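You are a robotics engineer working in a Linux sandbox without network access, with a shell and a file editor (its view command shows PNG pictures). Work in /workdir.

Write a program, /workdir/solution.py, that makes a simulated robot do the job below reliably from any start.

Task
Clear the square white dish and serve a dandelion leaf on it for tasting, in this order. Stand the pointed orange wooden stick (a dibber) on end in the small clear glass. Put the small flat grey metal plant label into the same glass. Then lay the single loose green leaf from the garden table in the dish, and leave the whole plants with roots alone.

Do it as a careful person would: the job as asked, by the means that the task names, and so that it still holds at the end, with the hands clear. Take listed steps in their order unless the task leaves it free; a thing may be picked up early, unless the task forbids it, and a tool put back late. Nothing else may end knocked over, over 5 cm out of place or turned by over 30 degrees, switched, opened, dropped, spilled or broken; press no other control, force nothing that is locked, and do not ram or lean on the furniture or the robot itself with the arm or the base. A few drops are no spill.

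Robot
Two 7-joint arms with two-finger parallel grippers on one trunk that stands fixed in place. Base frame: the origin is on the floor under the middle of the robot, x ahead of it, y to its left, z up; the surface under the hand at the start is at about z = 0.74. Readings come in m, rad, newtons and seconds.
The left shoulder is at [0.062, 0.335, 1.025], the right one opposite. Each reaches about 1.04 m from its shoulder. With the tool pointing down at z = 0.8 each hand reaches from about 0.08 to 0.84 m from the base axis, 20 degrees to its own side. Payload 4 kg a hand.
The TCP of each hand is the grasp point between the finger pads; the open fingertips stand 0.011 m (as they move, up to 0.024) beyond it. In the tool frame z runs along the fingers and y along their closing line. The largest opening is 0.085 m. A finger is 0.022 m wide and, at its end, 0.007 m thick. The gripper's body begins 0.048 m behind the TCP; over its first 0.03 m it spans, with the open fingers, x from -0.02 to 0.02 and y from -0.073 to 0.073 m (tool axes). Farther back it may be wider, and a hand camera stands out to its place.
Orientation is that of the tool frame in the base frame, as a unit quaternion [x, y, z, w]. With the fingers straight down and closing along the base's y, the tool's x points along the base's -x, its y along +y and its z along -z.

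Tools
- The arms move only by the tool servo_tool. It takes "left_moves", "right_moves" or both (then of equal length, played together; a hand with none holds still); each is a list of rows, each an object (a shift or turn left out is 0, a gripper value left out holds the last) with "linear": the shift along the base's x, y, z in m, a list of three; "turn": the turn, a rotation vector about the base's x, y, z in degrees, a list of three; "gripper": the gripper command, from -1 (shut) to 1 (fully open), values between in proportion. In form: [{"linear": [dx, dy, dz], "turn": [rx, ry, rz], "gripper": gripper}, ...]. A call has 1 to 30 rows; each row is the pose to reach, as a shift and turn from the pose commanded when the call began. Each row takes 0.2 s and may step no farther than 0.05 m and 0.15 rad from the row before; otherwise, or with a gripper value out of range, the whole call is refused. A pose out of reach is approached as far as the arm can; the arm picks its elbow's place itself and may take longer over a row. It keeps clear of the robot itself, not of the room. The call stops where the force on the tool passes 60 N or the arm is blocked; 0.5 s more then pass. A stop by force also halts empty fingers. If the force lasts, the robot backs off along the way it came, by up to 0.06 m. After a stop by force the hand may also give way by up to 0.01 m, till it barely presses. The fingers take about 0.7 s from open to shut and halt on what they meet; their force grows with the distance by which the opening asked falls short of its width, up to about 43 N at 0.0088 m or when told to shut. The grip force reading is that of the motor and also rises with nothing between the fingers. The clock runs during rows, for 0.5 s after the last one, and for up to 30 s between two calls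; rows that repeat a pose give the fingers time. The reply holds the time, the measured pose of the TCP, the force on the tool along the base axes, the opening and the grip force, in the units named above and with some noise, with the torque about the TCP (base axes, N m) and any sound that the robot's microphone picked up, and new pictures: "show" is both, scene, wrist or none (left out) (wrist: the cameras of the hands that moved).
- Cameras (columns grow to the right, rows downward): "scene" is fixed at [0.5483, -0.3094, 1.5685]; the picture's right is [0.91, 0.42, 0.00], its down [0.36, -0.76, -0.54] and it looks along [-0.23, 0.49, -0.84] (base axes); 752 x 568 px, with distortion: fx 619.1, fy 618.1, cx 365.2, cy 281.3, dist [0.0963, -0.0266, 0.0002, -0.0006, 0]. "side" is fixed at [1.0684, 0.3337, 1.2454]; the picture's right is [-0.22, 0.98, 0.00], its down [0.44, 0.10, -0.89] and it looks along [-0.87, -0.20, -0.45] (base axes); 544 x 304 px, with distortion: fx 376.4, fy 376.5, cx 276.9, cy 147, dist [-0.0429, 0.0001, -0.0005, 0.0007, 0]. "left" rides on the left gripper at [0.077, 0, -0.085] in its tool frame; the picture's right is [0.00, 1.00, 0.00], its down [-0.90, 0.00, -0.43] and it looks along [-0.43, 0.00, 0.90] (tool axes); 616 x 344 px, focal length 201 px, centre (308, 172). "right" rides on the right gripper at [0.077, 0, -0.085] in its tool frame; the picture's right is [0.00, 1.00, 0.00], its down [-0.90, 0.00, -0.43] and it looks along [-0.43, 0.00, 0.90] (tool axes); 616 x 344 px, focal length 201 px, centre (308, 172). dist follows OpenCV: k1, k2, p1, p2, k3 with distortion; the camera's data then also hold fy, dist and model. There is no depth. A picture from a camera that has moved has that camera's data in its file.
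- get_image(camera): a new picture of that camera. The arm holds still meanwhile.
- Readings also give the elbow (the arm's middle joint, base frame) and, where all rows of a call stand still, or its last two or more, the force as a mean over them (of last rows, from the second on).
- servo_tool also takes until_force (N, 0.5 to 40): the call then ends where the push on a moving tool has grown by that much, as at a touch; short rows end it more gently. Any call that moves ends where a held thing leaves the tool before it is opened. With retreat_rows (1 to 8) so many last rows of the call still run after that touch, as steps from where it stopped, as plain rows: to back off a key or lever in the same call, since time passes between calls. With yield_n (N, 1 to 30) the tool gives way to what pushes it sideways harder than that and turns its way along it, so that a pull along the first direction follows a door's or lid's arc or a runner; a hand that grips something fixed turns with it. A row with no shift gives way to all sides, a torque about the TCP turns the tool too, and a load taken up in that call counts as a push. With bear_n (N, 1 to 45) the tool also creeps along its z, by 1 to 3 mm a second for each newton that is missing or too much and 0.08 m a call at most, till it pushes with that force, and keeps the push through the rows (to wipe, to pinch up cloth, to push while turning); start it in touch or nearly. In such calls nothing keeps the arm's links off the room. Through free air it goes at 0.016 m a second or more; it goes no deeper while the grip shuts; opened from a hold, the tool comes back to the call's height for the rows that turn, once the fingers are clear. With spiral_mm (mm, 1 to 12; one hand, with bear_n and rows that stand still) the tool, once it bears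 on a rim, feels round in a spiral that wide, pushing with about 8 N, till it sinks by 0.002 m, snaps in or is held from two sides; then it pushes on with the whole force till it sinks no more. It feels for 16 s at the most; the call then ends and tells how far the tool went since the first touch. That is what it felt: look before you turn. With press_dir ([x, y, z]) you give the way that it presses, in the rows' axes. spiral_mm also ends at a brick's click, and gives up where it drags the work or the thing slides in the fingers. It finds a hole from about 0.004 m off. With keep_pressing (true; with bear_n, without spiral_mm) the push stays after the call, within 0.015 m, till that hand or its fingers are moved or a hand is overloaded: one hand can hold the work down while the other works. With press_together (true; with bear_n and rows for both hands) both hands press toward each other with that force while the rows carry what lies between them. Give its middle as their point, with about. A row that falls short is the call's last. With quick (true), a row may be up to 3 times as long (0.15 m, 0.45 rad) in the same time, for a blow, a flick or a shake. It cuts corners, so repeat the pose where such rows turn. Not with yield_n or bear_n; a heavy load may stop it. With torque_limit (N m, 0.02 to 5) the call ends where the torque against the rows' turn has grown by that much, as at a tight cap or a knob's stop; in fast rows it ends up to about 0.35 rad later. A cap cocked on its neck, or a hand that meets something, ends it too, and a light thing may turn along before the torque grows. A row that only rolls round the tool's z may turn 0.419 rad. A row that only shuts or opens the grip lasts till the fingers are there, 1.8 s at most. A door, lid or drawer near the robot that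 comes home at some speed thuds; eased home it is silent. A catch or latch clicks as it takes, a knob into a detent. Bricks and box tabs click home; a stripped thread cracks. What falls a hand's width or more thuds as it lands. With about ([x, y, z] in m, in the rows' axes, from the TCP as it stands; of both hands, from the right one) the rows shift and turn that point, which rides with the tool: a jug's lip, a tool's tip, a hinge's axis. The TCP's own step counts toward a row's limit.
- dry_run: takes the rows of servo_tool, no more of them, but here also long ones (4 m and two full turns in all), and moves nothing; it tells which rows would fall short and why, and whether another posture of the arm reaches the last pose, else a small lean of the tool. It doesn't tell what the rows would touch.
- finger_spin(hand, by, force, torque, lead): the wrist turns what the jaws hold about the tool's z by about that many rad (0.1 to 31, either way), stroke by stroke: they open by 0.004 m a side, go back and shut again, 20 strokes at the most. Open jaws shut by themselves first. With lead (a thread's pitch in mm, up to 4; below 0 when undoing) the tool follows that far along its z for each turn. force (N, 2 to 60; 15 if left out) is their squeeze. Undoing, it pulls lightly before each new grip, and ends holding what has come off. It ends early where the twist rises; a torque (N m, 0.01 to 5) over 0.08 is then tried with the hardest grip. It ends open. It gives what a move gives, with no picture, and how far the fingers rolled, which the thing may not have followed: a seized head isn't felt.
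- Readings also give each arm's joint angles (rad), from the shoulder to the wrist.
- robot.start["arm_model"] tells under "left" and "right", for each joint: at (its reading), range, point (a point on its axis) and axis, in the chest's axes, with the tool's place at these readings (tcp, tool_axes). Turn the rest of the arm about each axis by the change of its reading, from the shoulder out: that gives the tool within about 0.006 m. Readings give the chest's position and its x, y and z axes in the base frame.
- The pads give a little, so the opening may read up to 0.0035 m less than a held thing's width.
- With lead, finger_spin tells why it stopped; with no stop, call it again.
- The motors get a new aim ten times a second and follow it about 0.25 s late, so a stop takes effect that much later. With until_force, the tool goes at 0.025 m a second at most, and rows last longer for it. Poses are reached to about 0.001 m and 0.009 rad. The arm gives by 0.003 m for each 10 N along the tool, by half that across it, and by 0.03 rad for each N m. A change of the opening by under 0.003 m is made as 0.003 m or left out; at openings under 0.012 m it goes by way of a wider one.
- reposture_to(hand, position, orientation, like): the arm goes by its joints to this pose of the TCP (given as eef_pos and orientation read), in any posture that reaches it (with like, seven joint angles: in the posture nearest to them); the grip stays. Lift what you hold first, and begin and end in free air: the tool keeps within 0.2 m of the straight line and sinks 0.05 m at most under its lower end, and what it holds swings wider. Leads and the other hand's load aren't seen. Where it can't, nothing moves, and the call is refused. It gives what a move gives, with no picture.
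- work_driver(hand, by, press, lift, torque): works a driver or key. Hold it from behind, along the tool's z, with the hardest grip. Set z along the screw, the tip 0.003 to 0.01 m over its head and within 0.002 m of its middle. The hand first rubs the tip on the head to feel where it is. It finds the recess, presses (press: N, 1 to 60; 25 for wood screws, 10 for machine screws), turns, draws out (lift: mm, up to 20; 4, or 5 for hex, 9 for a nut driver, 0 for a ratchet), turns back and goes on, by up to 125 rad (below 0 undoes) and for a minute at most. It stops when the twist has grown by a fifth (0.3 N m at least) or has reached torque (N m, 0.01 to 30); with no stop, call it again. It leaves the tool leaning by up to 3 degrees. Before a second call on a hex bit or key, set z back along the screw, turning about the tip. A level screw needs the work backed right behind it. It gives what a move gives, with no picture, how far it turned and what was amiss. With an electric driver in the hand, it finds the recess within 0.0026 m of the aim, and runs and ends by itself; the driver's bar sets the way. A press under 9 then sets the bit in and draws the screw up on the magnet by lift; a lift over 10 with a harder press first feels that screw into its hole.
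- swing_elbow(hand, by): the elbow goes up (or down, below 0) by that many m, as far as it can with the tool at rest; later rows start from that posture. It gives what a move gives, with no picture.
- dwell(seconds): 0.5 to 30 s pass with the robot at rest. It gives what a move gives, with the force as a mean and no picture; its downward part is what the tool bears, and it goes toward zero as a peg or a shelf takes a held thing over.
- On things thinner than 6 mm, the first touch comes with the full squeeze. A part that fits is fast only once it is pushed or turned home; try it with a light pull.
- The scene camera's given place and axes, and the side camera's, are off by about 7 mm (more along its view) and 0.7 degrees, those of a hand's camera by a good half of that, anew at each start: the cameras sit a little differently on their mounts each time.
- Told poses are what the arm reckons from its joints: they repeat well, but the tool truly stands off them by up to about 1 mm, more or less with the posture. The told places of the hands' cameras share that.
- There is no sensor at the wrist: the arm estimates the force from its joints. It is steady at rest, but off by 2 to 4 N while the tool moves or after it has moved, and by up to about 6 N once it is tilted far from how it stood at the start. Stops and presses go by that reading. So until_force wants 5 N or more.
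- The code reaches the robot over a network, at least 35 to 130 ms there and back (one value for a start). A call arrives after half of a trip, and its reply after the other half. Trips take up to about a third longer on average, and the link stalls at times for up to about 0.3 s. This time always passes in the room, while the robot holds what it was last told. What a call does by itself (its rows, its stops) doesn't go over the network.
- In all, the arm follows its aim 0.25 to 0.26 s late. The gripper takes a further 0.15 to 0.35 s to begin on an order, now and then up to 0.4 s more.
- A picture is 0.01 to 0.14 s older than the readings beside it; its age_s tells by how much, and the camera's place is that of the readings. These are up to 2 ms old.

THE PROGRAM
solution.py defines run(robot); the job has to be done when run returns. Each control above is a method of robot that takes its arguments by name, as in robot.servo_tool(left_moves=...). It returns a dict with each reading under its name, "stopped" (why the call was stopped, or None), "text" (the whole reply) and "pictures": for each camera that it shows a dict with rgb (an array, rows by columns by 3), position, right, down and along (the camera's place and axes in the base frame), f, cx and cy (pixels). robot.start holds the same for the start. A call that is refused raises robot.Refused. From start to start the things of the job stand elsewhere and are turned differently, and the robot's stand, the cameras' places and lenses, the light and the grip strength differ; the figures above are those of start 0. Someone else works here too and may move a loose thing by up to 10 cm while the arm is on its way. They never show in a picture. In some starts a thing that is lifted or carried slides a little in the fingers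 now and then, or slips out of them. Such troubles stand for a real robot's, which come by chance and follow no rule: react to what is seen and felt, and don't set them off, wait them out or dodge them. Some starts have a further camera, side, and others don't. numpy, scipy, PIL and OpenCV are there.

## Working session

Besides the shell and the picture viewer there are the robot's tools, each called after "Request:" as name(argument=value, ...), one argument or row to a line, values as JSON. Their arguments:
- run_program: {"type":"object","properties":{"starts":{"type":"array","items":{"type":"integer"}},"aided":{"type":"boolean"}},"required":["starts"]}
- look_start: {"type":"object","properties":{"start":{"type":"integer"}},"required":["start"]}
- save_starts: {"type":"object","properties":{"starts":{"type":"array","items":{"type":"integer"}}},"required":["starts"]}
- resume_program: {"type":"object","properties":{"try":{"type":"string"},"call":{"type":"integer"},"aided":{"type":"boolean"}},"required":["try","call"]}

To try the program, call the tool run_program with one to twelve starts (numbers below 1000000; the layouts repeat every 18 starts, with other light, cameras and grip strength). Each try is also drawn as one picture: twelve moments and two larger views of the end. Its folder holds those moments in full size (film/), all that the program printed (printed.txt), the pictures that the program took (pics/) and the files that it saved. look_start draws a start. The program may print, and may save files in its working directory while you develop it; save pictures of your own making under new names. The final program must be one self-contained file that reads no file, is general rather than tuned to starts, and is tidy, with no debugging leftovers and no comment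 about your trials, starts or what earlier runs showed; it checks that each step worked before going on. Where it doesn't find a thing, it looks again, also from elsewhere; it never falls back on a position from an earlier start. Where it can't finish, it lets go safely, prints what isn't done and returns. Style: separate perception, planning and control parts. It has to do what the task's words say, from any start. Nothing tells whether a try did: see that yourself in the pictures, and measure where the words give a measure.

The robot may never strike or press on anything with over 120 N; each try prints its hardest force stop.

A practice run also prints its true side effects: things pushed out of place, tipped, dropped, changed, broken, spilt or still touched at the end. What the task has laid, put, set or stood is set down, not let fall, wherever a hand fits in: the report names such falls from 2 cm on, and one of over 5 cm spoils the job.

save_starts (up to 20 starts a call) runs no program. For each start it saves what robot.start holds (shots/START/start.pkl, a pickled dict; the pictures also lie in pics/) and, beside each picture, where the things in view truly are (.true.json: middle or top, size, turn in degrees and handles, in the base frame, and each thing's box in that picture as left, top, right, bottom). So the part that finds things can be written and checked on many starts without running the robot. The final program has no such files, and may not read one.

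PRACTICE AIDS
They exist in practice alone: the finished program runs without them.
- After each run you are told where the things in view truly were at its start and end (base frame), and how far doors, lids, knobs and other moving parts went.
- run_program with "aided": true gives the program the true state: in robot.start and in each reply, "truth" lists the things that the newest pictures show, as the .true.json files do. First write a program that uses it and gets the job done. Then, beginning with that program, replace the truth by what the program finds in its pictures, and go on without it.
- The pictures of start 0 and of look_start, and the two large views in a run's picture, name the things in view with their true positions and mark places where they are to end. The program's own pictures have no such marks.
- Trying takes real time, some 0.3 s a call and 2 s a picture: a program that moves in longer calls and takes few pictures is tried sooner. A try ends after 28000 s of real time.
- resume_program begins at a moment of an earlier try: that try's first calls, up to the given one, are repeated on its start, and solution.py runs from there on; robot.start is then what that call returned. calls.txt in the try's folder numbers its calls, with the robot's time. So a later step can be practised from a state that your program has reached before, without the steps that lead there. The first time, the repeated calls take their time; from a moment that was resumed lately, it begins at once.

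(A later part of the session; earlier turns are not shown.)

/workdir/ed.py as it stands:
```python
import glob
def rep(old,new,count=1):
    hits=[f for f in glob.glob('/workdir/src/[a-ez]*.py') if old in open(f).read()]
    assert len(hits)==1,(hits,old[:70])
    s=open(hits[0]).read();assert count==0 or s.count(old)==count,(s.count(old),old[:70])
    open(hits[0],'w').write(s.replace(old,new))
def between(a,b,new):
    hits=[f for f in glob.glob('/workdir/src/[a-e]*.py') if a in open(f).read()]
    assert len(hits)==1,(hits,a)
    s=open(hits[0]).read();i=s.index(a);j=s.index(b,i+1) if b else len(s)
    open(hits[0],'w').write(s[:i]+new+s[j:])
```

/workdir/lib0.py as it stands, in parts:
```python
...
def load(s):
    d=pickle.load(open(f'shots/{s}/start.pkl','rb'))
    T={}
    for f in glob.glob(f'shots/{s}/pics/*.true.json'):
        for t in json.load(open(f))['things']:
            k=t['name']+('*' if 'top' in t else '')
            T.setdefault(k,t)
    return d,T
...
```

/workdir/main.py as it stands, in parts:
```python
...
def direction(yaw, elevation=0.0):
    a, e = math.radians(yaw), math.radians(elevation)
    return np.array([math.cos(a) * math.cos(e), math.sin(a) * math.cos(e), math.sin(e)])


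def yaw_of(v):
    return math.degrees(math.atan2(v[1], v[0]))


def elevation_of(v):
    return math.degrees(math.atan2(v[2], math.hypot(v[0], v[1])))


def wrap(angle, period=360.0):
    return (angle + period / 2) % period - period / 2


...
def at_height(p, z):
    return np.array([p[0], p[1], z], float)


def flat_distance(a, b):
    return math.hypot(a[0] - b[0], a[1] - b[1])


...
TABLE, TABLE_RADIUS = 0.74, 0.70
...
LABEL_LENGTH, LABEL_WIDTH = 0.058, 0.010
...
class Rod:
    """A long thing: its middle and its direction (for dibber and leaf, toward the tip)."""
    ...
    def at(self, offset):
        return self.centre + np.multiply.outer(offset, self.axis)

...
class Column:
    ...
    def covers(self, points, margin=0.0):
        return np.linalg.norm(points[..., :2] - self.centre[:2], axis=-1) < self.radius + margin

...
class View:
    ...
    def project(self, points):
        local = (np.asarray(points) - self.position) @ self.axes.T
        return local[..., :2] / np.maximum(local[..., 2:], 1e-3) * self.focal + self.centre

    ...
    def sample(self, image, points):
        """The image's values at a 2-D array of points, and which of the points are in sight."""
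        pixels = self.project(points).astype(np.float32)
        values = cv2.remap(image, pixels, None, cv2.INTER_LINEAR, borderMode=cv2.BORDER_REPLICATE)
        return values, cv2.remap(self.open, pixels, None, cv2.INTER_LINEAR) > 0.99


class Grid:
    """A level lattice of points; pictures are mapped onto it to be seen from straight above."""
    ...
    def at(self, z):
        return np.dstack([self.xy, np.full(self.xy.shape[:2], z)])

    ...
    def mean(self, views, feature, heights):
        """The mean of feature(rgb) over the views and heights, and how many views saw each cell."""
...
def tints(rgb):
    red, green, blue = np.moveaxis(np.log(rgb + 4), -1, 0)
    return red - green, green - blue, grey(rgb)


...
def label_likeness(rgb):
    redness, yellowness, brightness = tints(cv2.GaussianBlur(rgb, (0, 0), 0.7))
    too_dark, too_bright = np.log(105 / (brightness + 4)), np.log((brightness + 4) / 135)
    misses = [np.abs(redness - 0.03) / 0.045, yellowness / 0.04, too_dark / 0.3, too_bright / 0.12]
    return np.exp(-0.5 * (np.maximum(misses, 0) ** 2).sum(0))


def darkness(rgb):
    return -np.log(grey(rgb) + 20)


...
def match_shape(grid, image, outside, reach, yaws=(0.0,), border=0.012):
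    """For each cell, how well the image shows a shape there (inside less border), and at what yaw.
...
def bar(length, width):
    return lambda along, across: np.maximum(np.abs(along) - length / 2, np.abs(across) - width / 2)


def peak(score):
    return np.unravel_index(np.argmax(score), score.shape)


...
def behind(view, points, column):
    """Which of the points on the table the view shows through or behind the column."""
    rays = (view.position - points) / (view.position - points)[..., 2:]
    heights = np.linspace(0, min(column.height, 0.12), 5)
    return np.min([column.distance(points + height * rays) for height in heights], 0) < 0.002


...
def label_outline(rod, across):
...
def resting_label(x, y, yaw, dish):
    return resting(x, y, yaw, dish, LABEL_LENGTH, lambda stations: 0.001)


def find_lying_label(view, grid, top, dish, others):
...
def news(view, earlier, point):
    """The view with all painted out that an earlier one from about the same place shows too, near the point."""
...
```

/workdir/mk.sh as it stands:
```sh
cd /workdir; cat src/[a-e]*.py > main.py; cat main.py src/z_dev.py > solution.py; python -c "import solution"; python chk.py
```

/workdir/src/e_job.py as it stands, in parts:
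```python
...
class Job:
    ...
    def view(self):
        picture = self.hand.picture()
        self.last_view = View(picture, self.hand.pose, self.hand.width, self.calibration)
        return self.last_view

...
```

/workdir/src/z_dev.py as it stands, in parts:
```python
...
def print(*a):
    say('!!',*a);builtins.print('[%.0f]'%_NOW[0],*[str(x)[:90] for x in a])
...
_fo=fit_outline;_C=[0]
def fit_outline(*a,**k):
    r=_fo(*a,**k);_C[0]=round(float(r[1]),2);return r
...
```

```bash
cd /workdir; cat src/e_job.py
```

```text
# ======================================================================================
# The job
# ======================================================================================

RIGHT_SHOULDER, RIGHT_REST = np.array([0.062, -0.335, 1.025]), np.array([0.27, -0.58, 1.08])
EASY_POSTURE, WOUND_BACK = [0.4, 0.1, 0.0, 1.7, 0.0, 1.3, -0.3], 1.5   # joint angles in radians
SURVEY = [(75, -10, (0.45, -0.17, 1.06)), (130, -15, (0.42, 0.00, 1.02)), (180, 15, (0.55, 0.12, 1.09)),
          (180, -8, (0.43, 0.25, 1.05)), (230, -20, (0.53, 0.42, 1.07)), (285, -10, (0.52, 0.28, 1.03))]
SWEEP = [(x, y) for x, ys in ((0.38, (-0.25, -0.05, 0.15, 0.35)), (0.56, (0.4, 0.2, 0.0, -0.2))) for y in ys]
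PINCH_PRESS = 0.005
ATTEMPTS = 8


class Setback(Exception):
    """A step did not work out; the job looks again and goes on from what it sees."""


@dataclass
class Load:
    """What the hand carries."""
    points: np.ndarray   # in the tool frame
    source: Pose         # where it was taken
    least_width: float   # the fingers are empty when they read less


class Job:
    def __init__(self, robot):
        self.robot = robot
        self.hand = Hand(robot, "left")
        self.calibration = Calibration(np.zeros(3), np.zeros(3), np.ones(3))
        self.world = World([])
        self.load = None
        self.last_view = None
        self.seen = {}   # where each thing was last seen
        self.lean = 180.0           # the way in which the dibber is stood to lean
        self.glass_views = []       # of the glass with the dibber alone in it
        self.label_lifted = False   # since it was last seen lying
        self.label_gone = False     # it left the fingers on the way to the glass and has not been seen lying since
        self.leaf_laid = False

    # ---- Getting about ----

    def body(self, width=None):
        points = hand_points(round(max(width or 0, self.hand.width), 3))
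        return np.vstack([points, self.load.points]) if self.load else points

    def carry_out(self, path, **options):
        stopped = self.hand.move(path, **options)
        if stopped:
            raise Setback("a move was cut short: " + stopped)

    def feel(self, path, step=0.003, beyond=0.0):
        """Go slowly along the path, and so far beyond it downward; True if the hand touched something.

        The force reading is rough, so a touch short of the path's end counts only if it comes twice.
        """
        hand, goal, earlier = self.hand, path[-1], None
        path = path[:-1] + [goal.shifted(-beyond * UP)]
        for _ in range(5):
            stopped = hand.move(path, step=step, until_force=5)
            if not stopped:
                return False
            if "force" not in stopped:
                raise Setback("a move was cut short: " + stopped)
            if hand.pose.pos[2] < goal.pos[2] + 0.002 or earlier and hand.pose.near(earlier, 0.0015, 5):
                break
            earlier, path = hand.pose, path[-1:]
        return True

    def travel(self, goal, width=None, then=()):
        """Take a clear route to the pose, if the arm can also go on through `then`; tells whether it did."""
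        hand = self.hand
        for path in itertools.islice(routes(self.world, hand.pose, hand.heading, goal, self.body(width)), 0, 4, 3):
            if hand.reaches(path + list(then)):
                self.carry_out(path, width=width)
                return True
        return False

    def approach(self, plans, what, width=None):
        """Travel to the first pose of the best plan whose poses are all in reach."""
        plans = list(itertools.islice(plans, 25))
        for poses in plans:
            if self.travel(poses[0], width, poses[1:]):
                return poses
        if plans and self.unwind():
            return self.approach(plans, what, width)
        raise Setback("there is no clear way to " + what)

    def within_reach(self, grasps):
        return any(self.hand.reaches([grasp.hover, grasp.pose]) for grasp in grasps[:12])

    def rise(self):
        hand = self.hand
        hand.move([Pose(at_height(hand.pose.pos, max(hand.pose.pos[2], TABLE + 0.25)), hand.pose.rot)])

    def unwind(self):
        """With its shoulder wound back the arm reaches few poses; tells whether it got out of such a posture."""
        hand = self.hand
        if abs(hand.joints[0]) < WOUND_BACK:
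            return False
        if hand.pose.pos[2] < TABLE + 0.24:
            self.rise()
        hand.reposture(Pose(at_height(HUB, TABLE + 0.3), tool(180)), EASY_POSTURE)
        return abs(hand.joints[0]) < WOUND_BACK

    def set_fingers_down(self, pose, press=0.001):
        """Lower the fingers to the ground; the arm gives, so each millimetre of press adds a few newtons."""
        clearances = [0.02, 0.005] if self.hand.pose.pos[2] > pose.pos[2] + 0.02 else [0.005]
        self.carry_out([pose.shifted(clearance * UP) for clearance in clearances], step=0.02)
        self.feel([pose], 0.001, beyond=0.005)
        self.hand.press(press)

    def take_up(self, points, least_width):
        self.load = Load(points, self.hand.pose, least_width)
        self.check_load()

    def check_load(self):
        if self.hand.width < self.load.least_width:
            raise Setback("the fingers are empty")

    def release(self, width):
        self.load = None
        self.hand.grip(width)

    def let_go(self):
        """Put back what the hand may still hold, and rise clear."""
        hand, load = self.hand, self.load
        if load and hand.width > load.least_width:
            with contextlib.suppress(Setback):
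                if not hand.pose.near(load.source, 0.03, 5):
                    self.travel(load.source.shifted(0.03 * UP))
                self.feel([Pose(at_height(hand.pose.pos, load.source.pos[2]), hand.pose.rot)])
        self.release(hand.width + 0.008)
        hand.move([hand.pose.shifted(0.04 * UP)], step=0.015)

    # ---- Looking ----

    def view(self):
        picture = self.hand.picture()
        self.last_view = View(picture, self.hand.pose, self.hand.width, self.calibration)
        return self.last_view

    def look_at(self, point, heading=None, distance=0.21, slant=5.0):
        heading = self.hand.heading if heading is None else heading
        width = None if self.load else FULL_OPENING
        if self.load:
            point = point + 0.06 * direction(heading + 90)   # to see past it
        self.approach(([pose] for pose in viewpoints(self.world, point, heading, distance, slant, self.body(width))),
                      "a viewpoint", width)
        return self.view()

    def search(self, name, find, places=(), heading=None, distance=0.22):
        """Look for a thing where it was, at other likely places, then all over; find(view, grid) tells it."""
        last = self.seen.get(name)
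        likely = ([last.centre] if last else []) + list(places)
        for index, place in enumerate(likely + SWEEP):
            point = at_height(place, TABLE)
            try:
                view = self.look_at(point, heading, distance if index < len(likely) else 0.28)
                found = find(view, Grid(point[:2], 0.2, 0.0015))
                if found and flat_distance(found.centre, point) > 0.05:
                    view = self.look_at(at_height(found.centre, TABLE), heading, distance)
                    found = find(view, Grid(found.centre[:2], 0.14, 0.0015))
            except Setback:
                found = None
            if self.load:
                self.check_load()
            if found:
                self.seen[name] = found
                return found
        raise Setback(f"the {name} is nowhere to be seen")

    def close_in(self, name, find, plan, width):
        """Hover over a thing and look again, until the hand is at the start of a grasp that plan() still gives."""
        grasps = plan(self.world, self.seen[name])
        for _ in range(4):
            self.approach(([grasp.hover, grasp.pose] for grasp in grasps), "the " + name, width)
            found = find(self.view(), Grid(self.seen[name].centre[:2], 0.2, 0.0015))
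            if not found:
                break
            self.seen[name] = found
            grasps = plan(self.world, found)
            for grasp in grasps:
                if grasp.hover.near(self.hand.pose, 0.008, 6) and self.hand.reaches([grasp.pose]):
                    return grasp
        raise Setback(f"the {name} is no longer where it was")

    def survey(self):
        """Look over the table, calibrate the camera on it, and find the things."""
        hand, world = self.hand, self.world
        views = [self.view()]
        self.unwind()
        for heading, tilt, lens in SURVEY if hand.heading < 180 else SURVEY[::-1]:
            if self.travel(placing(tool(heading, tilt), LENS, lens), FULL_OPENING):
                views.append(self.view())
        self.calibration = calibrate(views, self.calibration)
        world.top = find_table(views)
        world.dish = self.seen["dish"] = find_dish(views)
        world.obstacles = find_obstacles(views, world.top, world.dish)
        if not world.dish:
            self.locate_dish()
        self.seen["dibber"] = find_lying_dibber(views, WORK_AREA, world.dish)
        self.seen["leaf"] = find_leaf(views, WORK_AREA)
        places = glass_candidates(views, Grid((0.5, 0.15), (0.3, 0.45), 0.0015), world.obstacles, 3)
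        self.locate_glass([centre for centre, _ in places], 180)

    # ---- Dish and glass ----

    def locate_dish(self):
        self.world.dish = self.search("dish", lambda view, grid: find_dish([view], grid))
        return self.world.dish

    def track_dish(self, view):
        dish = find_dish([view], Grid(self.world.dish.centre[:2], 0.2, 0.002))
        if dish:
            self.world.dish = self.seen["dish"] = dish
        return dish

    def glass_in(self, view, grid):
        """The glass as the view shows it; a fainter rim will do where it is expected."""
        (centre, score), = glass_candidates([view], grid, self.world.obstacles, 1)
        expected = self.world.glass and flat_distance(centre, self.world.glass.centre) < 0.008
        return Column(centre, GLASS_RADIUS, GLASS_RIM) if score > (0.38 if expected else 0.56) else None

    def locate_glass(self, places=(), heading=None, distance=0.22):
        """Find the glass from above; tells whether it is where it was."""
        world, before = self.world, self.world.glass
        world.glass = self.search("glass", self.glass_in, places, heading, distance)
        if world.standing:
            world.standing.centre += world.glass.centre - before.centre
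        return before and flat_distance(before.centre, world.glass.centre) < 0.004

    def hover_over_glass(self, plan, held):
        """Bring the held thing to the start of a way into the glass, afresh if the glass has moved."""
        world, confirmed = self.world, False
        for _ in range(4):
            poses = self.approach(plan(world, held, self.hand.heading), "the glass")
            glass = self.glass_in(self.view(), Grid(world.glass.centre[:2], 0.14, 0.001))
            self.check_load()
            if confirmed or glass and flat_distance(glass.centre, world.glass.centre) < 0.004:
                return poses
            confirmed = self.locate_glass(distance=0.27)
        raise Setback("the glass does not stay where it is seen")

    def inspect_glass(self):
        """Look at the glass from above and from two sides, and note how the dibber stands in it."""
        world = self.world
        self.locate_glass(heading=self.lean, distance=0.27)
        views = [self.last_view]
        for side in (-45, 45):
            views.append(self.look_at(world.glass.centre + 0.04 * UP, self.lean + side, 0.22, 25))
        world.standing = find_standing_dibber(views, world.glass)
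        return views

    # ---- The dibber ----

    def find_dibber(self, view, grid):
        self.track_dish(view)
        return find_lying_dibber([view], grid, self.world.dish)

    def grasp_dibber(self, plan):
        hand = self.hand
        grasp = self.close_in("dibber", self.find_dibber, plan, DIBBER_OPENING)
        self.carry_out([grasp.pose.backed(0.025)], step=0.015)
        self.feel([grasp.pose])
        hand.clamp()
        held = centred(grasp.thing.into(hand.pose))
        self.take_up(rod_points(held, DIBBER_LENGTH), 0.005)
        if hand.width > 0.021 or not hand.pose.near(grasp.pose, 0.005, 3):
            raise Setback("the fingers do not sit well on the dibber")
        self.carry_out([hand.pose.shifted(0.05 * UP)], step=0.015)
        return grasp, held

    def perch_dibber(self):
        """Move the dibber from where the fingers cannot get at its shaft."""
        grasp, _ = self.grasp_dibber(dibber_holds)
        over, lay = self.approach(dibber_perches(self.world, grasp), "the dish's rim")
        self.feel([lay])
        self.release(DIBBER_OPENING)
        self.carry_out([over], step=0.015)

    def pick_dibber(self):
        world = self.world
        for _ in range(2):
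            last = self.seen.get("dibber")
            dibber = self.search("dibber", self.find_dibber, [world.dish.centre, world.glass.centre],
                                 last and yaw_of(last.axis) % 360)
            if self.within_reach(dibber_grasps(world, dibber)):
                break
            self.perch_dibber()
        return self.grasp_dibber(dibber_grasps)[1]

    def stand_dibber(self):
        held = self.pick_dibber()
        _, inside, stand, clear = self.hover_over_glass(dibber_stands, held)
        self.lean = stand.heading()
        if self.feel([inside], 0.005):
            raise Setback("the dibber meets something on its way into the glass")
        if not self.feel([stand.shifted(0.01 * UP), stand.shifted(0.002 * UP)], 0.001, beyond=0.009):
            raise Setback("the dibber does not meet the glass's floor")
        self.world.standing = held.out_of(self.hand.pose)
        self.release(0.03)
        self.carry_out([clear], step=0.015)

    def dibber_is_in(self):
        self.glass_views = self.inspect_glass()
        return bool(self.world.standing)

    # ---- The label ----

    def find_label(self, view, grid):
        world = self.world
        self.track_dish(view)
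        return find_lying_label(view, grid, world.top, world.dish, world.obstacles + [world.glass])

    def drag_label(self):
        """Draw the label away from what leaves the fingers no room beside it."""
        hand = self.hand
        _, press, goal = self.approach(label_drags(self.world, self.seen["label"]), "the label", 0.0)
        self.set_fingers_down(press)
        self.carry_out([hand.pose.shifted(goal.pos - press.pos - 0.001 * UP)], step=0.004)
        self.carry_out([hand.pose.shifted(0.04 * UP)], step=0.015)

    def pinch_label(self, grasp):
        """The pads get hardly a millimetre of the flat label's ends, so they bear on the ground while they close."""
        hand = self.hand
        self.set_fingers_down(grasp.pose, PINCH_PRESS)
        hand.grip(LABEL_LENGTH - 0.004, 2)
        hand.press(-PINCH_PRESS - 0.002)
        self.take_up(rod_points(grasp.thing.into(hand.pose), LABEL_LENGTH), LABEL_LENGTH - 0.002)

    def grasp_label(self, grasp):
        """Close on the leaning label's edges, no harder than it takes to hold it."""
        hand = self.hand
        self.carry_out([grasp.pose.shifted((grasp.hover.pos - grasp.pose.pos) / 2)], step=0.015)
        self.feel([grasp.pose])
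        hand.clamp((0.007, 0.002))
        if hand.width > LABEL_WIDTH + 0.002:
            raise Setback("the fingers do not close on the label")
        held = centred(grasp.thing.into(hand.pose))
        self.take_up(rod_points(held, LABEL_LENGTH), LABEL_WIDTH - 0.0015)
        return held

    def perch_label(self, plan, take, width):
        """Take the label in the best way that it allows, and lay it across the dish's rim."""
        hand, world = self.hand, self.world
        grasp = self.close_in("label", self.find_label, plan, width)
        perches = [poses for poses in label_perches(world, grasp, width)[:6] if hand.reaches(poses)]
        if not perches:
            raise Setback("there is no place on the rim for the label")
        over, lay = perches[0]
        take(grasp)
        if world.dish.outside(grasp.thing.centre) < 0 and lay.near(hand.pose, 0.09, 35):
            self.carry_out([Pose(at_height(hand.pose.pos, max(hand.pose.pos[2] + 0.008, lay.pos[2])), hand.pose.rot),
                            lay], step=0.012)
        else:
            self.carry_out([hand.pose.shifted(0.04 * UP)], step=0.015)
            over, lay = self.approach(perches, "the dish's rim")
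            self.carry_out([lay], step=0.012)
        self.release(width)
        self.carry_out([over], step=0.015)

    def pick_label(self):
        """Take the label by a raised end; one that has none within reach is first laid across the rim."""
        hand, world = self.hand, self.world
        for _ in range(5):
            self.label_gone = self.label_lifted
            label = self.search("label", self.find_label, [world.dish.centre, world.glass.centre], 170)
            self.label_gone = self.label_lifted = False
            leaning = abs(elevation_of(label.axis)) > 8
            if leaning and self.within_reach(label_grasps(world, label)):
                break
            if leaning and self.within_reach(label_holds(world, label)):
                self.perch_label(label_holds, self.grasp_label, LABEL_OPENING)
            elif not leaning and self.within_reach(label_pinches(world, label)):
                self.perch_label(label_pinches, self.pinch_label, LABEL_SPAN)
            else:
                self.drag_label()
        else:
            raise Setback("the label does not come to lie where it can be taken")
        held = self.grasp_label(self.close_in("label", self.find_label, label_grasps, LABEL_OPENING))
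        self.carry_out([hand.pose.shifted(0.04 * UP)], step=0.012)
        self.check_load()
        self.label_lifted = True
        return held

    def put_label(self):
        if not self.world.standing:
            raise Setback("the dibber is not seen standing in the glass")
        over, drop = self.hover_over_glass(label_drops, self.pick_label())
        if self.feel([drop], 0.004) and not self.hand.pose.near(drop, 0.015, 5):
            raise Setback("the label meets something on its way into the glass")
        self.label_gone = True
        self.release(LABEL_RELEASE)
        self.carry_out([over], step=0.012)

    def label_is_in(self):
        """The label shows in the glass; edge on it shows faintly, which will do if it lies nowhere else."""
        world = self.world
        views = self.inspect_glass()
        clarity = label_in_glass(views, self.glass_views, world.glass)
        if not world.standing or clarity < (0.1 if self.label_gone else 0.3):
            return False
        return clarity > 0.3 or not self.find_label(views[0], Grid(world.glass.centre[:2], 0.2, 0.0015))

    # ---- The leaf ----

    def find_leaf(self, view, grid):
        return find_leaf([view], grid)

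    def pick_leaf(self):
        hand = self.hand
        self.search("leaf", self.find_leaf, [self.world.dish.centre], 150, 0.25)
        grasp = self.close_in("leaf", self.find_leaf, leaf_grasps, LEAF_OPENING)
        self.set_fingers_down(grasp.pose)
        hand.clamp()
        self.take_up(np.linspace([0, 0, FINGER_TIP], [0.1, 0, 0.07], 12), 0.0003)
        self.carry_out([hand.pose.shifted(0.07 * UP)], step=0.012)
        self.check_leaf()

    def check_leaf(self):
        if not leaf_in_fingers(self.view()):
            self.load = None
            raise Setback("the leaf is not in the fingers")

    def lay_leaf(self):
        hand, world = self.hand, self.world
        self.leaf_laid = False
        self.pick_leaf()
        for _ in range(4):
            over, lay = self.approach(leaf_lays(world, hand.heading), "the dish")
            self.check_leaf()
            planned = world.dish
            dish = self.track_dish(self.last_view) or self.locate_dish()
            if flat_distance(dish.centre, planned.centre) < 0.005 and hand.pose.near(over, 0.005, 3):
                break
        else:
            raise Setback("the dish does not stay where it is seen")
        self.carry_out([lay.shifted(0.012 * UP)], step=0.012)
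        self.feel([lay])
        self.seen["leaf"], self.leaf_laid = None, True
        self.release(0.02)
        self.carry_out([over], step=0.012)

    def leaf_is_in(self):
        dish = self.locate_dish()
        return self.leaf_laid and leaf_in_dish(self.last_view, dish)

    # ---- The whole ----

    def attempt(self, action):
        """Run an action; after a setback, let go safely and return None."""
        try:
            return action()
        except (Setback, self.robot.Refused) as setback:
            print(setback)
            self.let_go()
            return None

    def accomplish(self, step, check):
        for _ in range(ATTEMPTS):
            self.attempt(step)
            if self.attempt(check):
                return True
        return False

    def run(self):
        steps = [("stand the dibber in the glass", self.stand_dibber, self.dibber_is_in),
                 ("put the label into the glass", self.put_label, self.label_is_in),
                 ("lay the leaf in the dish", self.lay_leaf, self.leaf_is_in)]
        Hand(self.robot, "right").swing_aside(RIGHT_SHOULDER, RIGHT_REST)
        done = 0
        if self.accomplish(self.survey, lambda: self.world.glass):
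            while done < len(steps) and self.accomplish(*steps[done][1:]):
                done += 1
        self.rise()
        print("Not done: " + "; ".join(name for name, _, _ in steps[done:]) if steps[done:] else "The job is done.")


def run(robot):
    Job(robot).run()
```

```bash
cd /workdir; cat src/z_dev.py; cat t2.py; cat xq9.py; cat o.sh; cat hv.py
```

```text
# ---------------- development harness ----------------
import pickle, builtins, time as _time, traceback
_D=[0];_LOG=[];_T={};_OUT=[];_NOW=[0.0,0]
def say(*a):
    _OUT.append('[%5.1f c%d] '%tuple(_NOW)+' '.join(map(str,a)))
def print(*a):
    say('!!',*a);builtins.print('[%.0f]'%_NOW[0],*[str(x)[:90] for x in a])
def _f(v,k=1000,n=1): return '('+','.join(('%.'+str(n)+'f')%(x*k) for x in v)+')'
class _Spy:
    def __init__(s,robot): s._r=robot;s.start=robot.start;s._note('start',{},robot.start)
    def _note(s,name,k,r):
        _LOG.append((name,k,r))
        if name!='start':_NOW[1]+=1
        _NOW[0]=r.get('time',_NOW[0])
        if r.get('pictures'):
            _T.clear()
            for t in r.get('truth') or []:
                if 'top' not in t:_T[t['name']]=t
        if name=='servo_tool' and 'left_moves' in k and ('until_force' in k or r['stopped'] or 'linear' not in k['left_moves'][0] and 'show' not in k):
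            say('   servo',_f(r['left_eef_pos']),'w',r['left_width'],'gf',r['left_grip_force'],'F',r['left_contact_force'],(r['stopped'] or '')[:70])
        if name=='dry_run' and 'short' in r['text']: say('   dry',r['text'][:100])
    def __getattr__(s,name):
        if name=='Refused':return s._r.Refused
        def call(**k):
            r=getattr(s._r,name)(**k);s._note(name,k,r);return r
        return call
def _rod(r): return r and _f(r.centre)+' yaw %.1f el %.1f'%(yaw_of(r.axis),elevation_of(r.axis))
def _tr(n):
    t=_T.get(n)
    return '| T '+_f(t['centre'],n=0)+' %s %s %s'%(t.get('yaw',''),t.get('tilt',''),t.get('top_z','')) if t else ''
def _dev(n,v,h,s):
    t=_T.get(n)
    if not t:return ''
    ax=h.out_of(v.pose).axis
    a=max((sg*direction(t['yaw'],e*t['tilt']) for sg in(1,-1) for e in(1,-1)),key=lambda a:a@ax)
    T=Rod(np.array(t['centre']),a).into(v.pose);e=T.at(s)-h.at(s)
    return 'true end %s mid %s ang %.0f'%(_f(e),_f(T.centre-h.centre),math.degrees(math.acos(min(1,a@ax))))+(' SLID' if np.linalg.norm(e)>0.005 else '')
def _watch(name,show):
    f=globals()[name]
    def g(*a,**k):
        t=_time.process_time();_D[0]+=1
        try:r=f(*a,**k)
        finally:_D[0]-=1
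        if not _D[0]:say(name,'%.1fs'%(_time.process_time()-t),show(r,*a))
        return r
    globals()[name]=g
_fo=fit_outline;_C=[0]
def fit_outline(*a,**k):
    r=_fo(*a,**k);_C[0]=round(float(r[1]),2);return r
DN,LN,FN,GN,SN='wooden dibber','zinc plant label','dandelion leaf','small glass','square dish'
_watch('find_lying_dibber',lambda r,*a:f'{_rod(r)} c{_C[0]} {_tr(DN)}')
_watch('find_standing_dibber',lambda r,*a:f'{_rod(r)} c{_C[0]} {_tr(DN)}')
_watch('find_lying_label',lambda r,*a:f'{_rod(r)} c{_C[0]} {_tr(LN)}')
_watch('find_leaf',lambda r,*a:f'{_rod(r)} {_tr(FN)}')
_watch('find_dish',lambda r,*a:f'{r and _f(r.centre)} {r and round(r.yaw%90,1)} c{_C[0]} {_tr(SN)}')
_watch('find_obstacles',lambda r,*a:[_f(c.centre[:2],n=0) for c in r])
_watch('glass_candidates',lambda r,*a:f'{[(_f(c[:2]),round(s,2)) for c,s in r]} {_tr(GN)}')
for _n in ('label_in_glass','leaf_in_fingers','leaf_in_dish'): _watch(_n,lambda r,*a:f'{round(float(r),2)} {_tr(LN)}')
_watch('calibrate',lambda r,*a:f'{_f(r.shift)} {_f(r.twist,57.3,2)}')
for _n in ('dibber_grasps','dibber_stands','label_drags','label_grasps','label_holds','label_pinches','label_perches','label_drops','leaf_grasps','leaf_lays'):
    _watch(_n,lambda r,*a:len(r))
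def _pose(p): return _f(p.pos)+' h%.0f z%s'%(p.heading(),_f(p.rot[:,2],1,2))
_ff=Job.approach
def _ff2(s,plans,what,width=None):
    a=_ff(s,plans,what,width);p=a[min(2 if len(a)==4 else 1,len(a)-1)]
    say('chose',what,_pose(p),'room %.1f'%(1000*s.world.hand_room([p],round(width or s.hand.width,3))));return a
Job.approach=_ff2
def _inhand(s,tag):
    if s.load and len(s.load.points)==21 and s.robot.start.get('truth'):
        P=s.load.points;h=Rod(P[10],unit(P[20]-P[0]));L=np.linalg.norm(P[20]-P[0])
        say('inhand',tag,'dibber' if L>0.1 else 'label',_dev(DN if L>0.1 else LN,s.view() if tag=='rel' else s.last_view,h,-L/2))
_hg=Job.hover_over_glass
def _hg2(s,*a):
    r=_hg(s,*a);_inhand(s,'hover');return r
Job.hover_over_glass=_hg2
_rl=Job.release
def _rl2(s,w):
    _inhand(s,'rel');_rl(s,w)
Job.release=_rl2
_run=run
def run(robot):
    try: _run(_Spy(robot))
    except Exception:
        say(traceback.format_exc());raise
    finally:
        open('out.txt','w').write('\n'.join(_OUT)+'\n');pickle.dump(_LOG,open('log.pkl','wb'))
from hv import *
import json
# dataset of views with the label lying in sight
D=[]
for d in sorted(glob.glob('runs/051_*')+glob.glob('runs/02[35]_*')+glob.glob('runs/021_*')):
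    try: V,L,c=loadcal(d)
    except Exception as e: print(d,e);continue
    top=find_table(V[:7]);dish=find_dish(V[:7]);obs=find_obstacles(V[:7],top,dish)
    n=0
    for v in V[7:]:
        T={t['name']:t for t in v.truth if 'top' not in t};t=T.get('zinc plant label');s=T.get('square dish')
        if s:dish=Dish(np.array([*s['centre'][:2],0.74]),s['yaw'])
        if not t or not 0.74<t['centre'][2]<0.76:continue
        C=np.array(t['centre']);pts=Rod(C,direction(t['yaw'])).at(np.linspace(-0.03,0.03,9))
        if v.sample(v.open,pts[None])[1].mean()<1 or np.linalg.norm(v.position-C)>0.3 or unit(v.position-C)[2]<0.75:continue
        if 'wooden dibber' in T and T['wooden dibber']['centre'][2]<0.77:continue
        v.r=None;v.picture=None;v.raw=None;v.rgb=v.rgb.astype(np.float16);v.truth=None
        D.append((d[5:],v.__dict__,t,dish,top,obs));n+=1
    print(d[5:],n,end='; ')
import copyreg
pickle.dump([(a,b,c,e.__dict__,f.__dict__,[o.__dict__ for o in g]) for a,b,c,e,f,g in D],open('lab.pkl','wb'))

def run(robot):
    import random
    job=Job(robot);hand=job.hand;out=open('trials.txt','w');rnd=random.Random(int(1e4*robot.start['left_eef_pos'][0]))
    Hand(robot, "right").swing_aside(RIGHT_SHOULDER, RIGHT_REST)
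    job.accomplish(job.survey, lambda: job.world.glass)
    job.accomplish(job.stand_dibber, job.dibber_is_in)
    o=[]
    def spy(name,tag):
        f=getattr(job,name)
        def g(*a):o.append(tag(*a));return f(*a)
        setattr(job,name,g)
    spy('drag_label',lambda:'D');spy('perch_label',lambda p,*a:'P' if p is label_pinches else 'H')
    where='start'
    for trial in range(N):
        del o[:];held=None;t0=hand.reply['time']
        for _ in range(6):
            try: held=job.pick_label();break
            except Setback as s:
                o.append('slip' if 'left the tool' in str(s) else '<'+str(s)[:60]+'>');say('!!',s);job.let_go()
                if 'nowhere' in str(s):break
        builtins.print('%.0f'%t0,where,'ok' if held else 'FAILED',*o,file=out,flush=True)
        if not held:break
        dish=job.world.dish
        for _ in range(200):
            kind=rnd.choice(['near','near','any','any','table'])
            if kind=='near':a,b,y=rnd.uniform(0.012,0.044),rnd.uniform(-0.03,0.03),rnd.uniform(-12,12)
            elif kind=='any':a,b,y=rnd.uniform(-0.06,0.06),rnd.uniform(-0.06,0.06),rnd.uniform(-90,90)
            else:a,b,y=rnd.uniform(-0.06,0.15),rnd.uniform(-0.2,-0.05),rnd.uniform(-90,90)
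            c=dish.centre+a*direction(161)+b*direction(251)
            goal=Rod(c,direction(161+y));p=carried(hand.pose,held.out_of(hand.pose),goal)
            p=p.shifted((0.003-job.world.headroom(p.to_base(np.vstack([hand_points(0.02,True),job.load.points]))))*UP)
            if job.world.room(p.to_base(job.body(0.02)))>0.01 and job.world.top.covers(c,-0.05) and hand.reaches([p]):break
        where='%s(%.0f,%.0f,%.0f)'%(kind,a*1e3,b*1e3,y);say('=== put',where)
        try:
            job.approach([[p.shifted(0.04*UP),p]],'put');job.carry_out([p],step=0.02)
        except Setback as s: where+='*'
        job.release(0.016);hand.move([hand.pose.shifted(0.04*UP)],step=0.02)
        job.seen['label']=goal
N=14
# compact log: o.sh run [from_time] [to_time]
awk -F'[][ ]+' -v a=${2:-0} -v b=${3:-9999} '($2+0>=a && $2+0<=b) || $0 !~ /^\[/' /workdir/runs/$1/out.txt | grep -v "find_dish\|chose a viewpoint" | sed 's/stopped in row \([0-9]*\) (left hand): the force on the tool changed.*/TOUCH/; s/ [0-9.]*s / /' | cut -c1-170
from dl import *
import re,copy
def loadcal(d):
    """calibration as printed in out.txt; gains from the survey views"""
    V,L=runviews(d)
    m=re.search(r'calibrate \S+ \((.*?)\) \((.*?)\)',open(d+"/out.txt").read())
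    sh=np.array(eval(m[1]))/1000;tw=np.array(eval(m[2]))/57.3;grid=Grid((0.55,0.12),(0.25,0.40),0.004)
    cols=np.concatenate([a[b] for a,b in (v.sample(v.raw,grid.at(0.74)) for v in V[:7])])
    c=Calibration(sh,tw,WOOD/np.median(cols,0))
    for v in V:v.calibrate(c)
    return V,L,c
def calls(d,key):
    return [int(m) for m in re.findall(r'c(\d+)\] '+key,open(d+'/out.txt').read())]
def tdib(v):
    t=tru(v,'wooden dibber');return t and Rod(np.array(t['centre']),direction(t['yaw'],t['tilt']))
```

```bash
cd /workdir; cat > t13.py <<'EOF'
import pickle,sys,importlib
from main import *
import main
D=pickle.load(open('lab.pkl','rb'))
def mk(cls,d):
    o=cls.__new__(cls);o.__dict__.update(d);return o
def items():
    for run,vd,t,dd,td,od in D:
        v=mk(View,vd);v.rgb=v.rgb.astype(np.float32)
        yield run,v,t,mk(Dish,dd),mk(Column,td),[mk(Column,o) for o in od]
C=[0];_fo=main.fit_outline
def fo(*a,**k):
    r=_fo(*a,**k);C[0]=r[1];return r
main.fit_outline=fo
def one(i):
    run,v,t,dish,top,obs=IT[i];C[0]=0
    r=main.find_lying_label(v,Grid(t['centre'][:2],0.2,0.0015),top,dish,obs)
    if r is None:return (i,run,None,C[0])
    e=r.centre-np.array(t['centre']);return (i,run,(1000*e@direction(t['yaw']),1000*e@direction(t['yaw']+90),1000*e[2],wrap(yaw_of(r.axis)-t['yaw'],180),abs(elevation_of(r.axis))-abs(t.get('tilt',0))),C[0])
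IT=list(items())
if __name__=='__main__':
    from multiprocessing import Pool
    R=Pool(8).map(one,range(len(IT)))
    print('missed',[(i,run,round(c,2)) for i,run,e,c in R if e is None])
    E=np.array([e for _,_,e,_ in R if e]);print(len(E),'median',np.median(E,0).round(2),'rms',np.sqrt((E**2).mean(0)).round(2),'p95',np.percentile(abs(E),95,0).round(2))
    for i,run,e,c in R:
        if e and (abs(e[0])>3 or abs(e[1])>2.5 or abs(e[2])>4 or abs(e[3])>5):print(i,run,np.round(e,1),round(c,2),IT[i][2].get('tilt'))
    print('contrast pct',np.percentile([c for *_,c in R],[0,2,5,10,25,50]).round(2))
EOF
nproc; sh mk.sh; time python t13.py
```

```text
2
unused: [] []
long: []
missed [(4, '023_start37', np.float32(0.26)), (24, '023_start43', np.float32(0.33)), (124, '051_start112', np.float32(0.33)), (130, '051_start112', np.float32(0.26)), (164, '051_start112', np.float32(0.25)), (168, '051_start112', np.float32(0.34)), (174, '051_start112', np.float32(0.35)), (182, '051_start112', np.float32(0.34)), (205, '051_start113', np.float32(0.36)), (209, '051_start113', np.float32(0.26)), (220, '051_start113', np.float32(0.41)), (229, '051_start113', np.float32(0.39)), (232, '051_start113', np.float32(0.39)), (234, '051_start113', np.float32(0.31)), (236, '051_start113', np.float32(0.34)), (242, '051_start206', np.float32(0.33)), (245, '051_start206', np.float32(0.22)), (258, '051_start206', np.float32(0.38)), (267, '051_start206', np.float32(0.33)), (278, '051_start206', np.float32(0.39)), (279, '051_start206', np.float32(0.33)), (281, '051_start206', np.float32(0.36)), (282, '051_start206', np.float32(0.39)), (284, '051_start206', np.float32(0.33))]
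261 median [-0.59  0.19  0.   -0.09 -1.  ] rms [ 2.59  1.19  2.1   2.27 57.25] p95 [  4.89   1.87   2.86   3.04 180.  ]
13 023_start38 [-0.  -3.6  0.7 16.1  1. ] 0.62 13
23 023_start43 [-8.8  1.6 -0.3  0.1 -1. ] 0.5 1
29 023_start45 [  2.    5.4   0.7 -14.1   1. ] 0.57 13
38 023_start50 [  2.1   4.4   0.6 -14.    0.8] 0.55 13
93 051_start112 [ 2.3  0.8 -9.  -0.9 -1. ] 0.88 1
99 051_start112 [-15.9  -1.4  -7.1  -0.2  20.3] 0.7 1
101 051_start112 [-8.9 -0.3 -2.9  1.8  5.2] 0.69 20
102 051_start112 [-3.6 -1.5 -0.3 -5.1 -1.5] 0.71 20
104 051_start112 [-9.6 -0.7 -2.9 -1.1  5.2] 0.65 20
106 051_start112 [-8.5 -0.  -2.5  1.2  5.6] 0.71 20
109 051_start112 [-9.3 -0.4 -2.9  0.3  5.2] 0.68 20
110 051_start112 [-6.5 -0.4 -1.8 -1.6  7. ] 0.61 20
111 051_start112 [-4.9  0.6 -0.9  4.4  8.4] 0.86 20
113 051_start112 [-9.  -0.3 -2.9  1.3  5.2] 0.66 20
116 051_start112 [-7.  -1.  -1.8 -1.7  7. ] 0.67 20
118 051_start112 [-6.5 -0.8 -1.8 -1.8  7. ] 0.64 20
121 051_start112 [-8.7  0.1 -2.5  0.6  5.6] 0.71 20
122 051_start112 [-3.5  0.3 -0.3  3.   1.6] 0.75 20
143 051_start112 [-0.2  4.   0.1 -9.   0.8] 0.53 10
170 051_start112 [ 4.2 -5.5 -8.3 10.2 -2. ] 0.46 2
178 051_start112 [ 3.8 -5.9 -8.3  9.5 -2. ] 0.45 2
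195 051_start113 [ 3.3 -3.3 -8.3  9.1 -2. ] 0.56 2
201 051_start113 [ 2.9  0.6 -7.  -1.2 -1. ] 0.81 1
214 051_start113 [-12.6   0.1 -17.    3.4  -4. ] 0.54 4
215 051_start113 [  2.5  -1.9 -10.   -3.4 -22. ] 0.83 22
226 051_start113 [  -1.8    2.7    9.9    9.1 -160.5] 0.56 180
227 051_start113 [  -0.7   -0.5    8.     1.5 -164.1] 0.64 180
228 051_start113 [  -1.    -0.4    8.1    1.7 -164.1] 0.68 180
244 051_start206 [-15.4   0.4   2.1  -8.3  14.4] 0.63 14
contrast pct [0.22 0.32 0.34 0.48 0.61 0.78]
real	0m56.557s
user	1m43.163s
sys	0m5.617s
```

```bash
cd /workdir; cat > t14.py <<'EOF'
from t13 import *
import sys
ids=[int(a) for a in sys.argv[1:]]
tiles=[]
for i in ids:
    run,v,t,dish,top,obs=IT[i]
    u=v.project(np.array(t['centre']));x,y=int(u[0]),int(u[1]);H=45
    im=cv2.copyMakeBorder(v.rgb,H,H,H,H,cv2.BORDER_CONSTANT)[y:y+2*H,x:x+2*H]
    lk=cv2.copyMakeBorder(main.label_likeness(v.rgb),H,H,H,H,cv2.BORDER_CONSTANT)[y:y+2*H,x:x+2*H]
    a=cv2.resize(np.clip(im,0,255).astype(np.uint8),None,fx=2.2,fy=2.2,interpolation=cv2.INTER_CUBIC)
    b=cv2.resize(np.dstack([lk*255]*3).astype(np.uint8),None,fx=2.2,fy=2.2,interpolation=cv2.INTER_CUBIC)
    col=np.median(v.sample(v.rgb,Rod(np.array(t['centre']),direction(t['yaw'])).at(np.linspace(-0.015,0.015,9))[None])[0][0],0)
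    cv2.putText(a,'%d %s'%(i,col.round().astype(int)),(2,12),0,0.4,(255,0,0),1)
    tiles.append(np.hstack([a,b]))
while len(tiles)%4:tiles.append(0*tiles[0])
cv2.imwrite('m.png',np.vstack([np.hstack(tiles[k:k+4]) for k in range(0,len(tiles),4)])[...,::-1])
EOF
python t14.py 4 24 124 130 164 168 205 209 229 234 242 245 258 267 278 284 13 29 99 101 170 214 215 244
```

```text
(no output)
```

View /workdir/m.png

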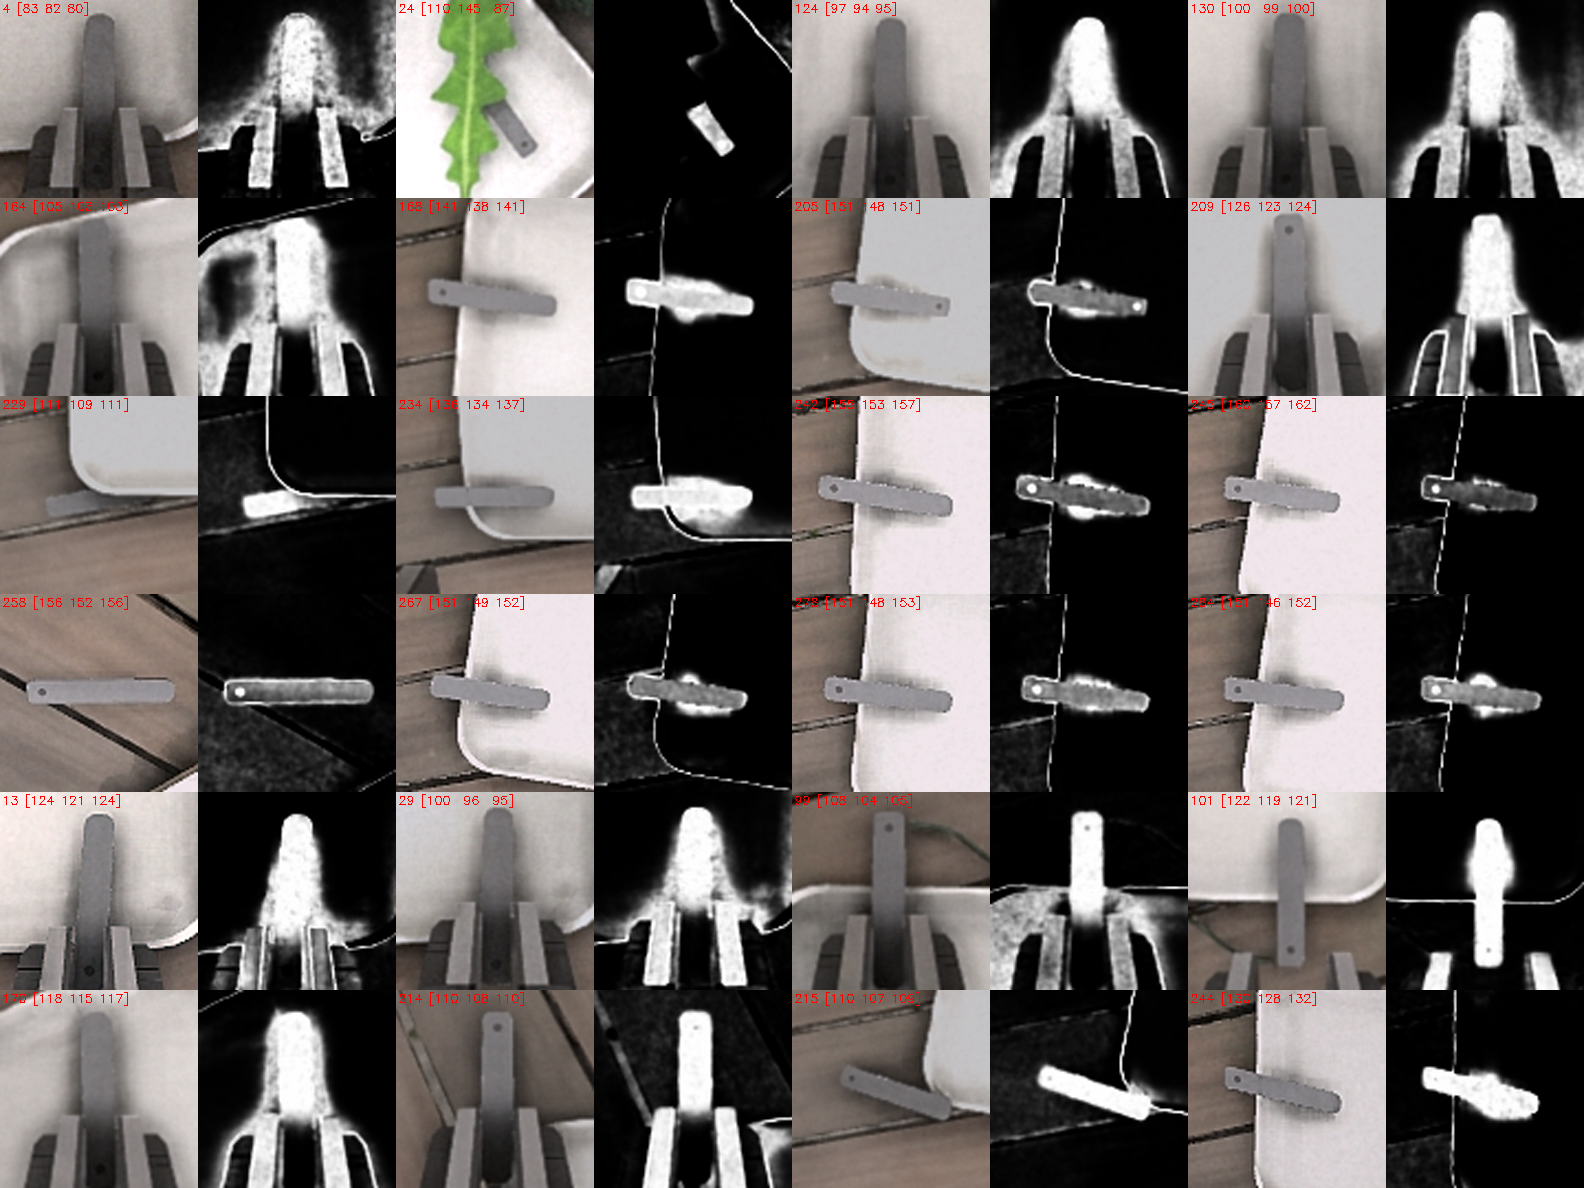

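```bash
cd /workdir; sed -i 's/^IT=list(items())/IT=[a for a in items() if a[1].width>0.018 and a[2].get("tilt",0)<90]/' t13.py
cat > e1.py <<'EOF'
from ed import *
between('def label_likeness(rgb):','def darkness(rgb):','''def label_likeness(rgb):
    redness, yellowness, brightness = tints(cv2.GaussianBlur(rgb, (0, 0), 0.7))
    too_dark, too_bright = np.log(105 / (brightness + 4)), np.log((brightness + 4) / 145)
    misses = [np.abs(redness - 0.03) / 0.045, yellowness / 0.04, too_dark / 0.3, too_bright / 0.14]
    return np.exp(-0.5 * (np.maximum(misses, 0) ** 2).sum(0))


def likeness_to(colour):
    def likeness(rgb):
        (redness, yellowness, brightness), own = tints(cv2.GaussianBlur(rgb, (0, 0), 0.6)), tints(colour)
        misses = [(redness - own[0]) / SR, (yellowness - own[1]) / SR, np.log((brightness + 4) / (own[2] + 4)) / SB]
        return np.exp(-0.5 * np.square(misses).sum(0))
    return likeness


SR, SB = 0.04, 0.12


''')
between('def find_lying_label(','def news(','''def find_lying_label(view, grid, top, dish, others):
    """A grey strip; its outline is then fitted by its own shade, which tells it from its shadow."""
    def outline(p, _):
        return label_outline(resting_label(*p, dish), direction(p[2] + 90))

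    z = TABLE + 0.008
    free = top.covers(grid.xy, -0.005) & ~np.any([behind(view, grid.at(TABLE), column) for column in others], 0)
    image = grid.mean([view], label_likeness, [z])[0] * free
    score, yaws = match_shape(grid, image, bar(LABEL_LENGTH - 0.004, LABEL_WIDTH - 0.002), 0.03,
                              np.arange(0, 180, 7.5), border=0.007)
    cell = peak(score)
    if score[cell] < 0.15:
        return None
    rough = Rod(at_height(grid.xy[cell], z), direction(yaws[cell]))
    shade = likeness_to(np.median(view.sample(view.rgb, rough.at(np.linspace(-0.02, 0.02, 21))[None])[0][0], 0))
    best, contrast = max((fit_outline([view], lambda rgb: shade(rgb) * np.sqrt(label_likeness(rgb)), outline,
                                      [[*rough.at(shift)[:2], yaws[cell]]], [0.003, 0.003, 5], gaps=(0.003, 0.0018))
                          for shift in (-0.008, 0.0, 0.008)), key=lambda fit: fit[1])
    LAST[0] = contrast
    return resting_label(*best, dish) if contrast > 0.42 and flat_distance(best, rough.centre) < 0.02 else None


LAST = [0]


''')
EOF
cp -r src src_bak4; python e1.py; sh mk.sh; sed -i 's/C\[0\])$/main.LAST[0])/; s/obs=IT\[i\];C\[0\]=0/obs=IT[i];main.LAST[0]=0/; s/Pool(8)/Pool(2)/' t13.py; time python t13.py
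```

```text
unused: [] []
long: []
missed [(14, '023_start43', np.float32(0.0))]
218 median [-0.51  0.26  0.   -0.11 -0.97] rms [1.02 0.9  0.89 0.51 2.35] p95 [1.81 1.61 1.22 0.87 2.11]
180 051_start113 [  2.3  -1.7 -10.   -2.6 -22. ] 0.89 22
contrast pct [0.   0.64 0.67 0.69 0.73 0.79]
real	1m19.398s
user	2m17.322s
sys	0m3.177s
```

```bash
cd /workdir; cat dl.py; ls runs | sed 's/_.*//' | uniq -c | tr '\n' ' '; ls runs | tail -30 | tr '\n' ' '
```

```text
"""dev helpers"""
import glob,pickle,time,sys
src=''.join(open(f).read() for f in sorted(glob.glob('/workdir/src/[abc]*.py')))
exec(compile(src,'main','exec'))
np.set_printoptions(precision=4,suppress=True,linewidth=160)
def cal0(): return Calibration(np.zeros(3),np.zeros(3),np.ones(3))
def mkview(r,cal):
    v=View(r['pictures']['left'],Pose(np.array(r['left_eef_pos']),Rotation.from_quat(r['left_orientation']).as_matrix()),r['left_width'],cal)
    v.tag=r.get('tag');v.truth=r.get('truth',[]);v.r=r;return v
def survey(d):
    L=pickle.load(open(d+'/log.pkl','rb'));T={}
    for r in L:
        for t in r.get('truth',[]):
            if 'top' not in t:T[t['name']]=t
    return [mkview(r,cal0()) for r in L],T
DIRS=sorted(glob.glob('/workdir/runs/01[45]_*'),key=lambda d:int(d.split('start')[1]))
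def bgr(a): return np.clip(a,0,255).astype(np.uint8)[:,:,::-1].copy() if a.ndim==3 else cv2.cvtColor(np.clip(a,0,255).astype(np.uint8),cv2.COLOR_GRAY2BGR)
def tile(ims,cols,out):
    h=max(m.shape[0] for m in ims);w=max(m.shape[1] for m in ims)
    ims=[cv2.copyMakeBorder(m,0,h-m.shape[0],0,w-m.shape[1],0) for m in ims]
    while len(ims)%cols: ims.append(ims[0]*0)
    cv2.imwrite(out,np.vstack([np.hstack(ims[i:i+cols]) for i in range(0,len(ims),cols)]))
def calsurvey(d):
    V,T=survey(d);q=pickle.load(open("/workdir/cal.pkl","rb"))[d];c=Calibration(q[0],q[1],q[3])
    for v in V:v.calibrate(c)
    return V,T,c
def runviews(d):
    L=pickle.load(open(d+'/log.pkl','rb'));V=[]
    for i,(n,k,r) in enumerate(L):
        if r.get('pictures') and 'left' in r['pictures']:
            v=mkview(r,cal0());v.call=i;V.append(v)
    return V,L
def tru(v,name):
    for t in v.truth:
        if t['name']==name and 'top' not in t:return t
      1 002       1 003       1 004       1 005       1 006       1 007       1 008       1 009       1 010       1 011       1 012       1 013       3 014       8 015       1 016       1 017       1 018       1 019       1 020       4 021       2 022       8 023       1 024       6 025       1 026       8 027      10 028       1 029       4 030       4 031       2 032       2 033       2 034       2 035      12 036       1 037       1 038       1 039       1 040       1 041       1 042       1 043       1 044       3 045       3 046       4 047       4 048       1 049       1 050       3 051 036_start209 036_start210 036_start211 037_start206 038_start200 039_start200 040_start200 041_start200 042_start200 043_start200 044_start200 045_start111 045_start117 045_start200 046_start111 046_start112 046_start117 047_start113 047_start117 047_start200 047_start205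 048_start112 048_start117 048_start200 048_start206 049_start206 050_start206 051_start112 051_start113 051_start206 
```

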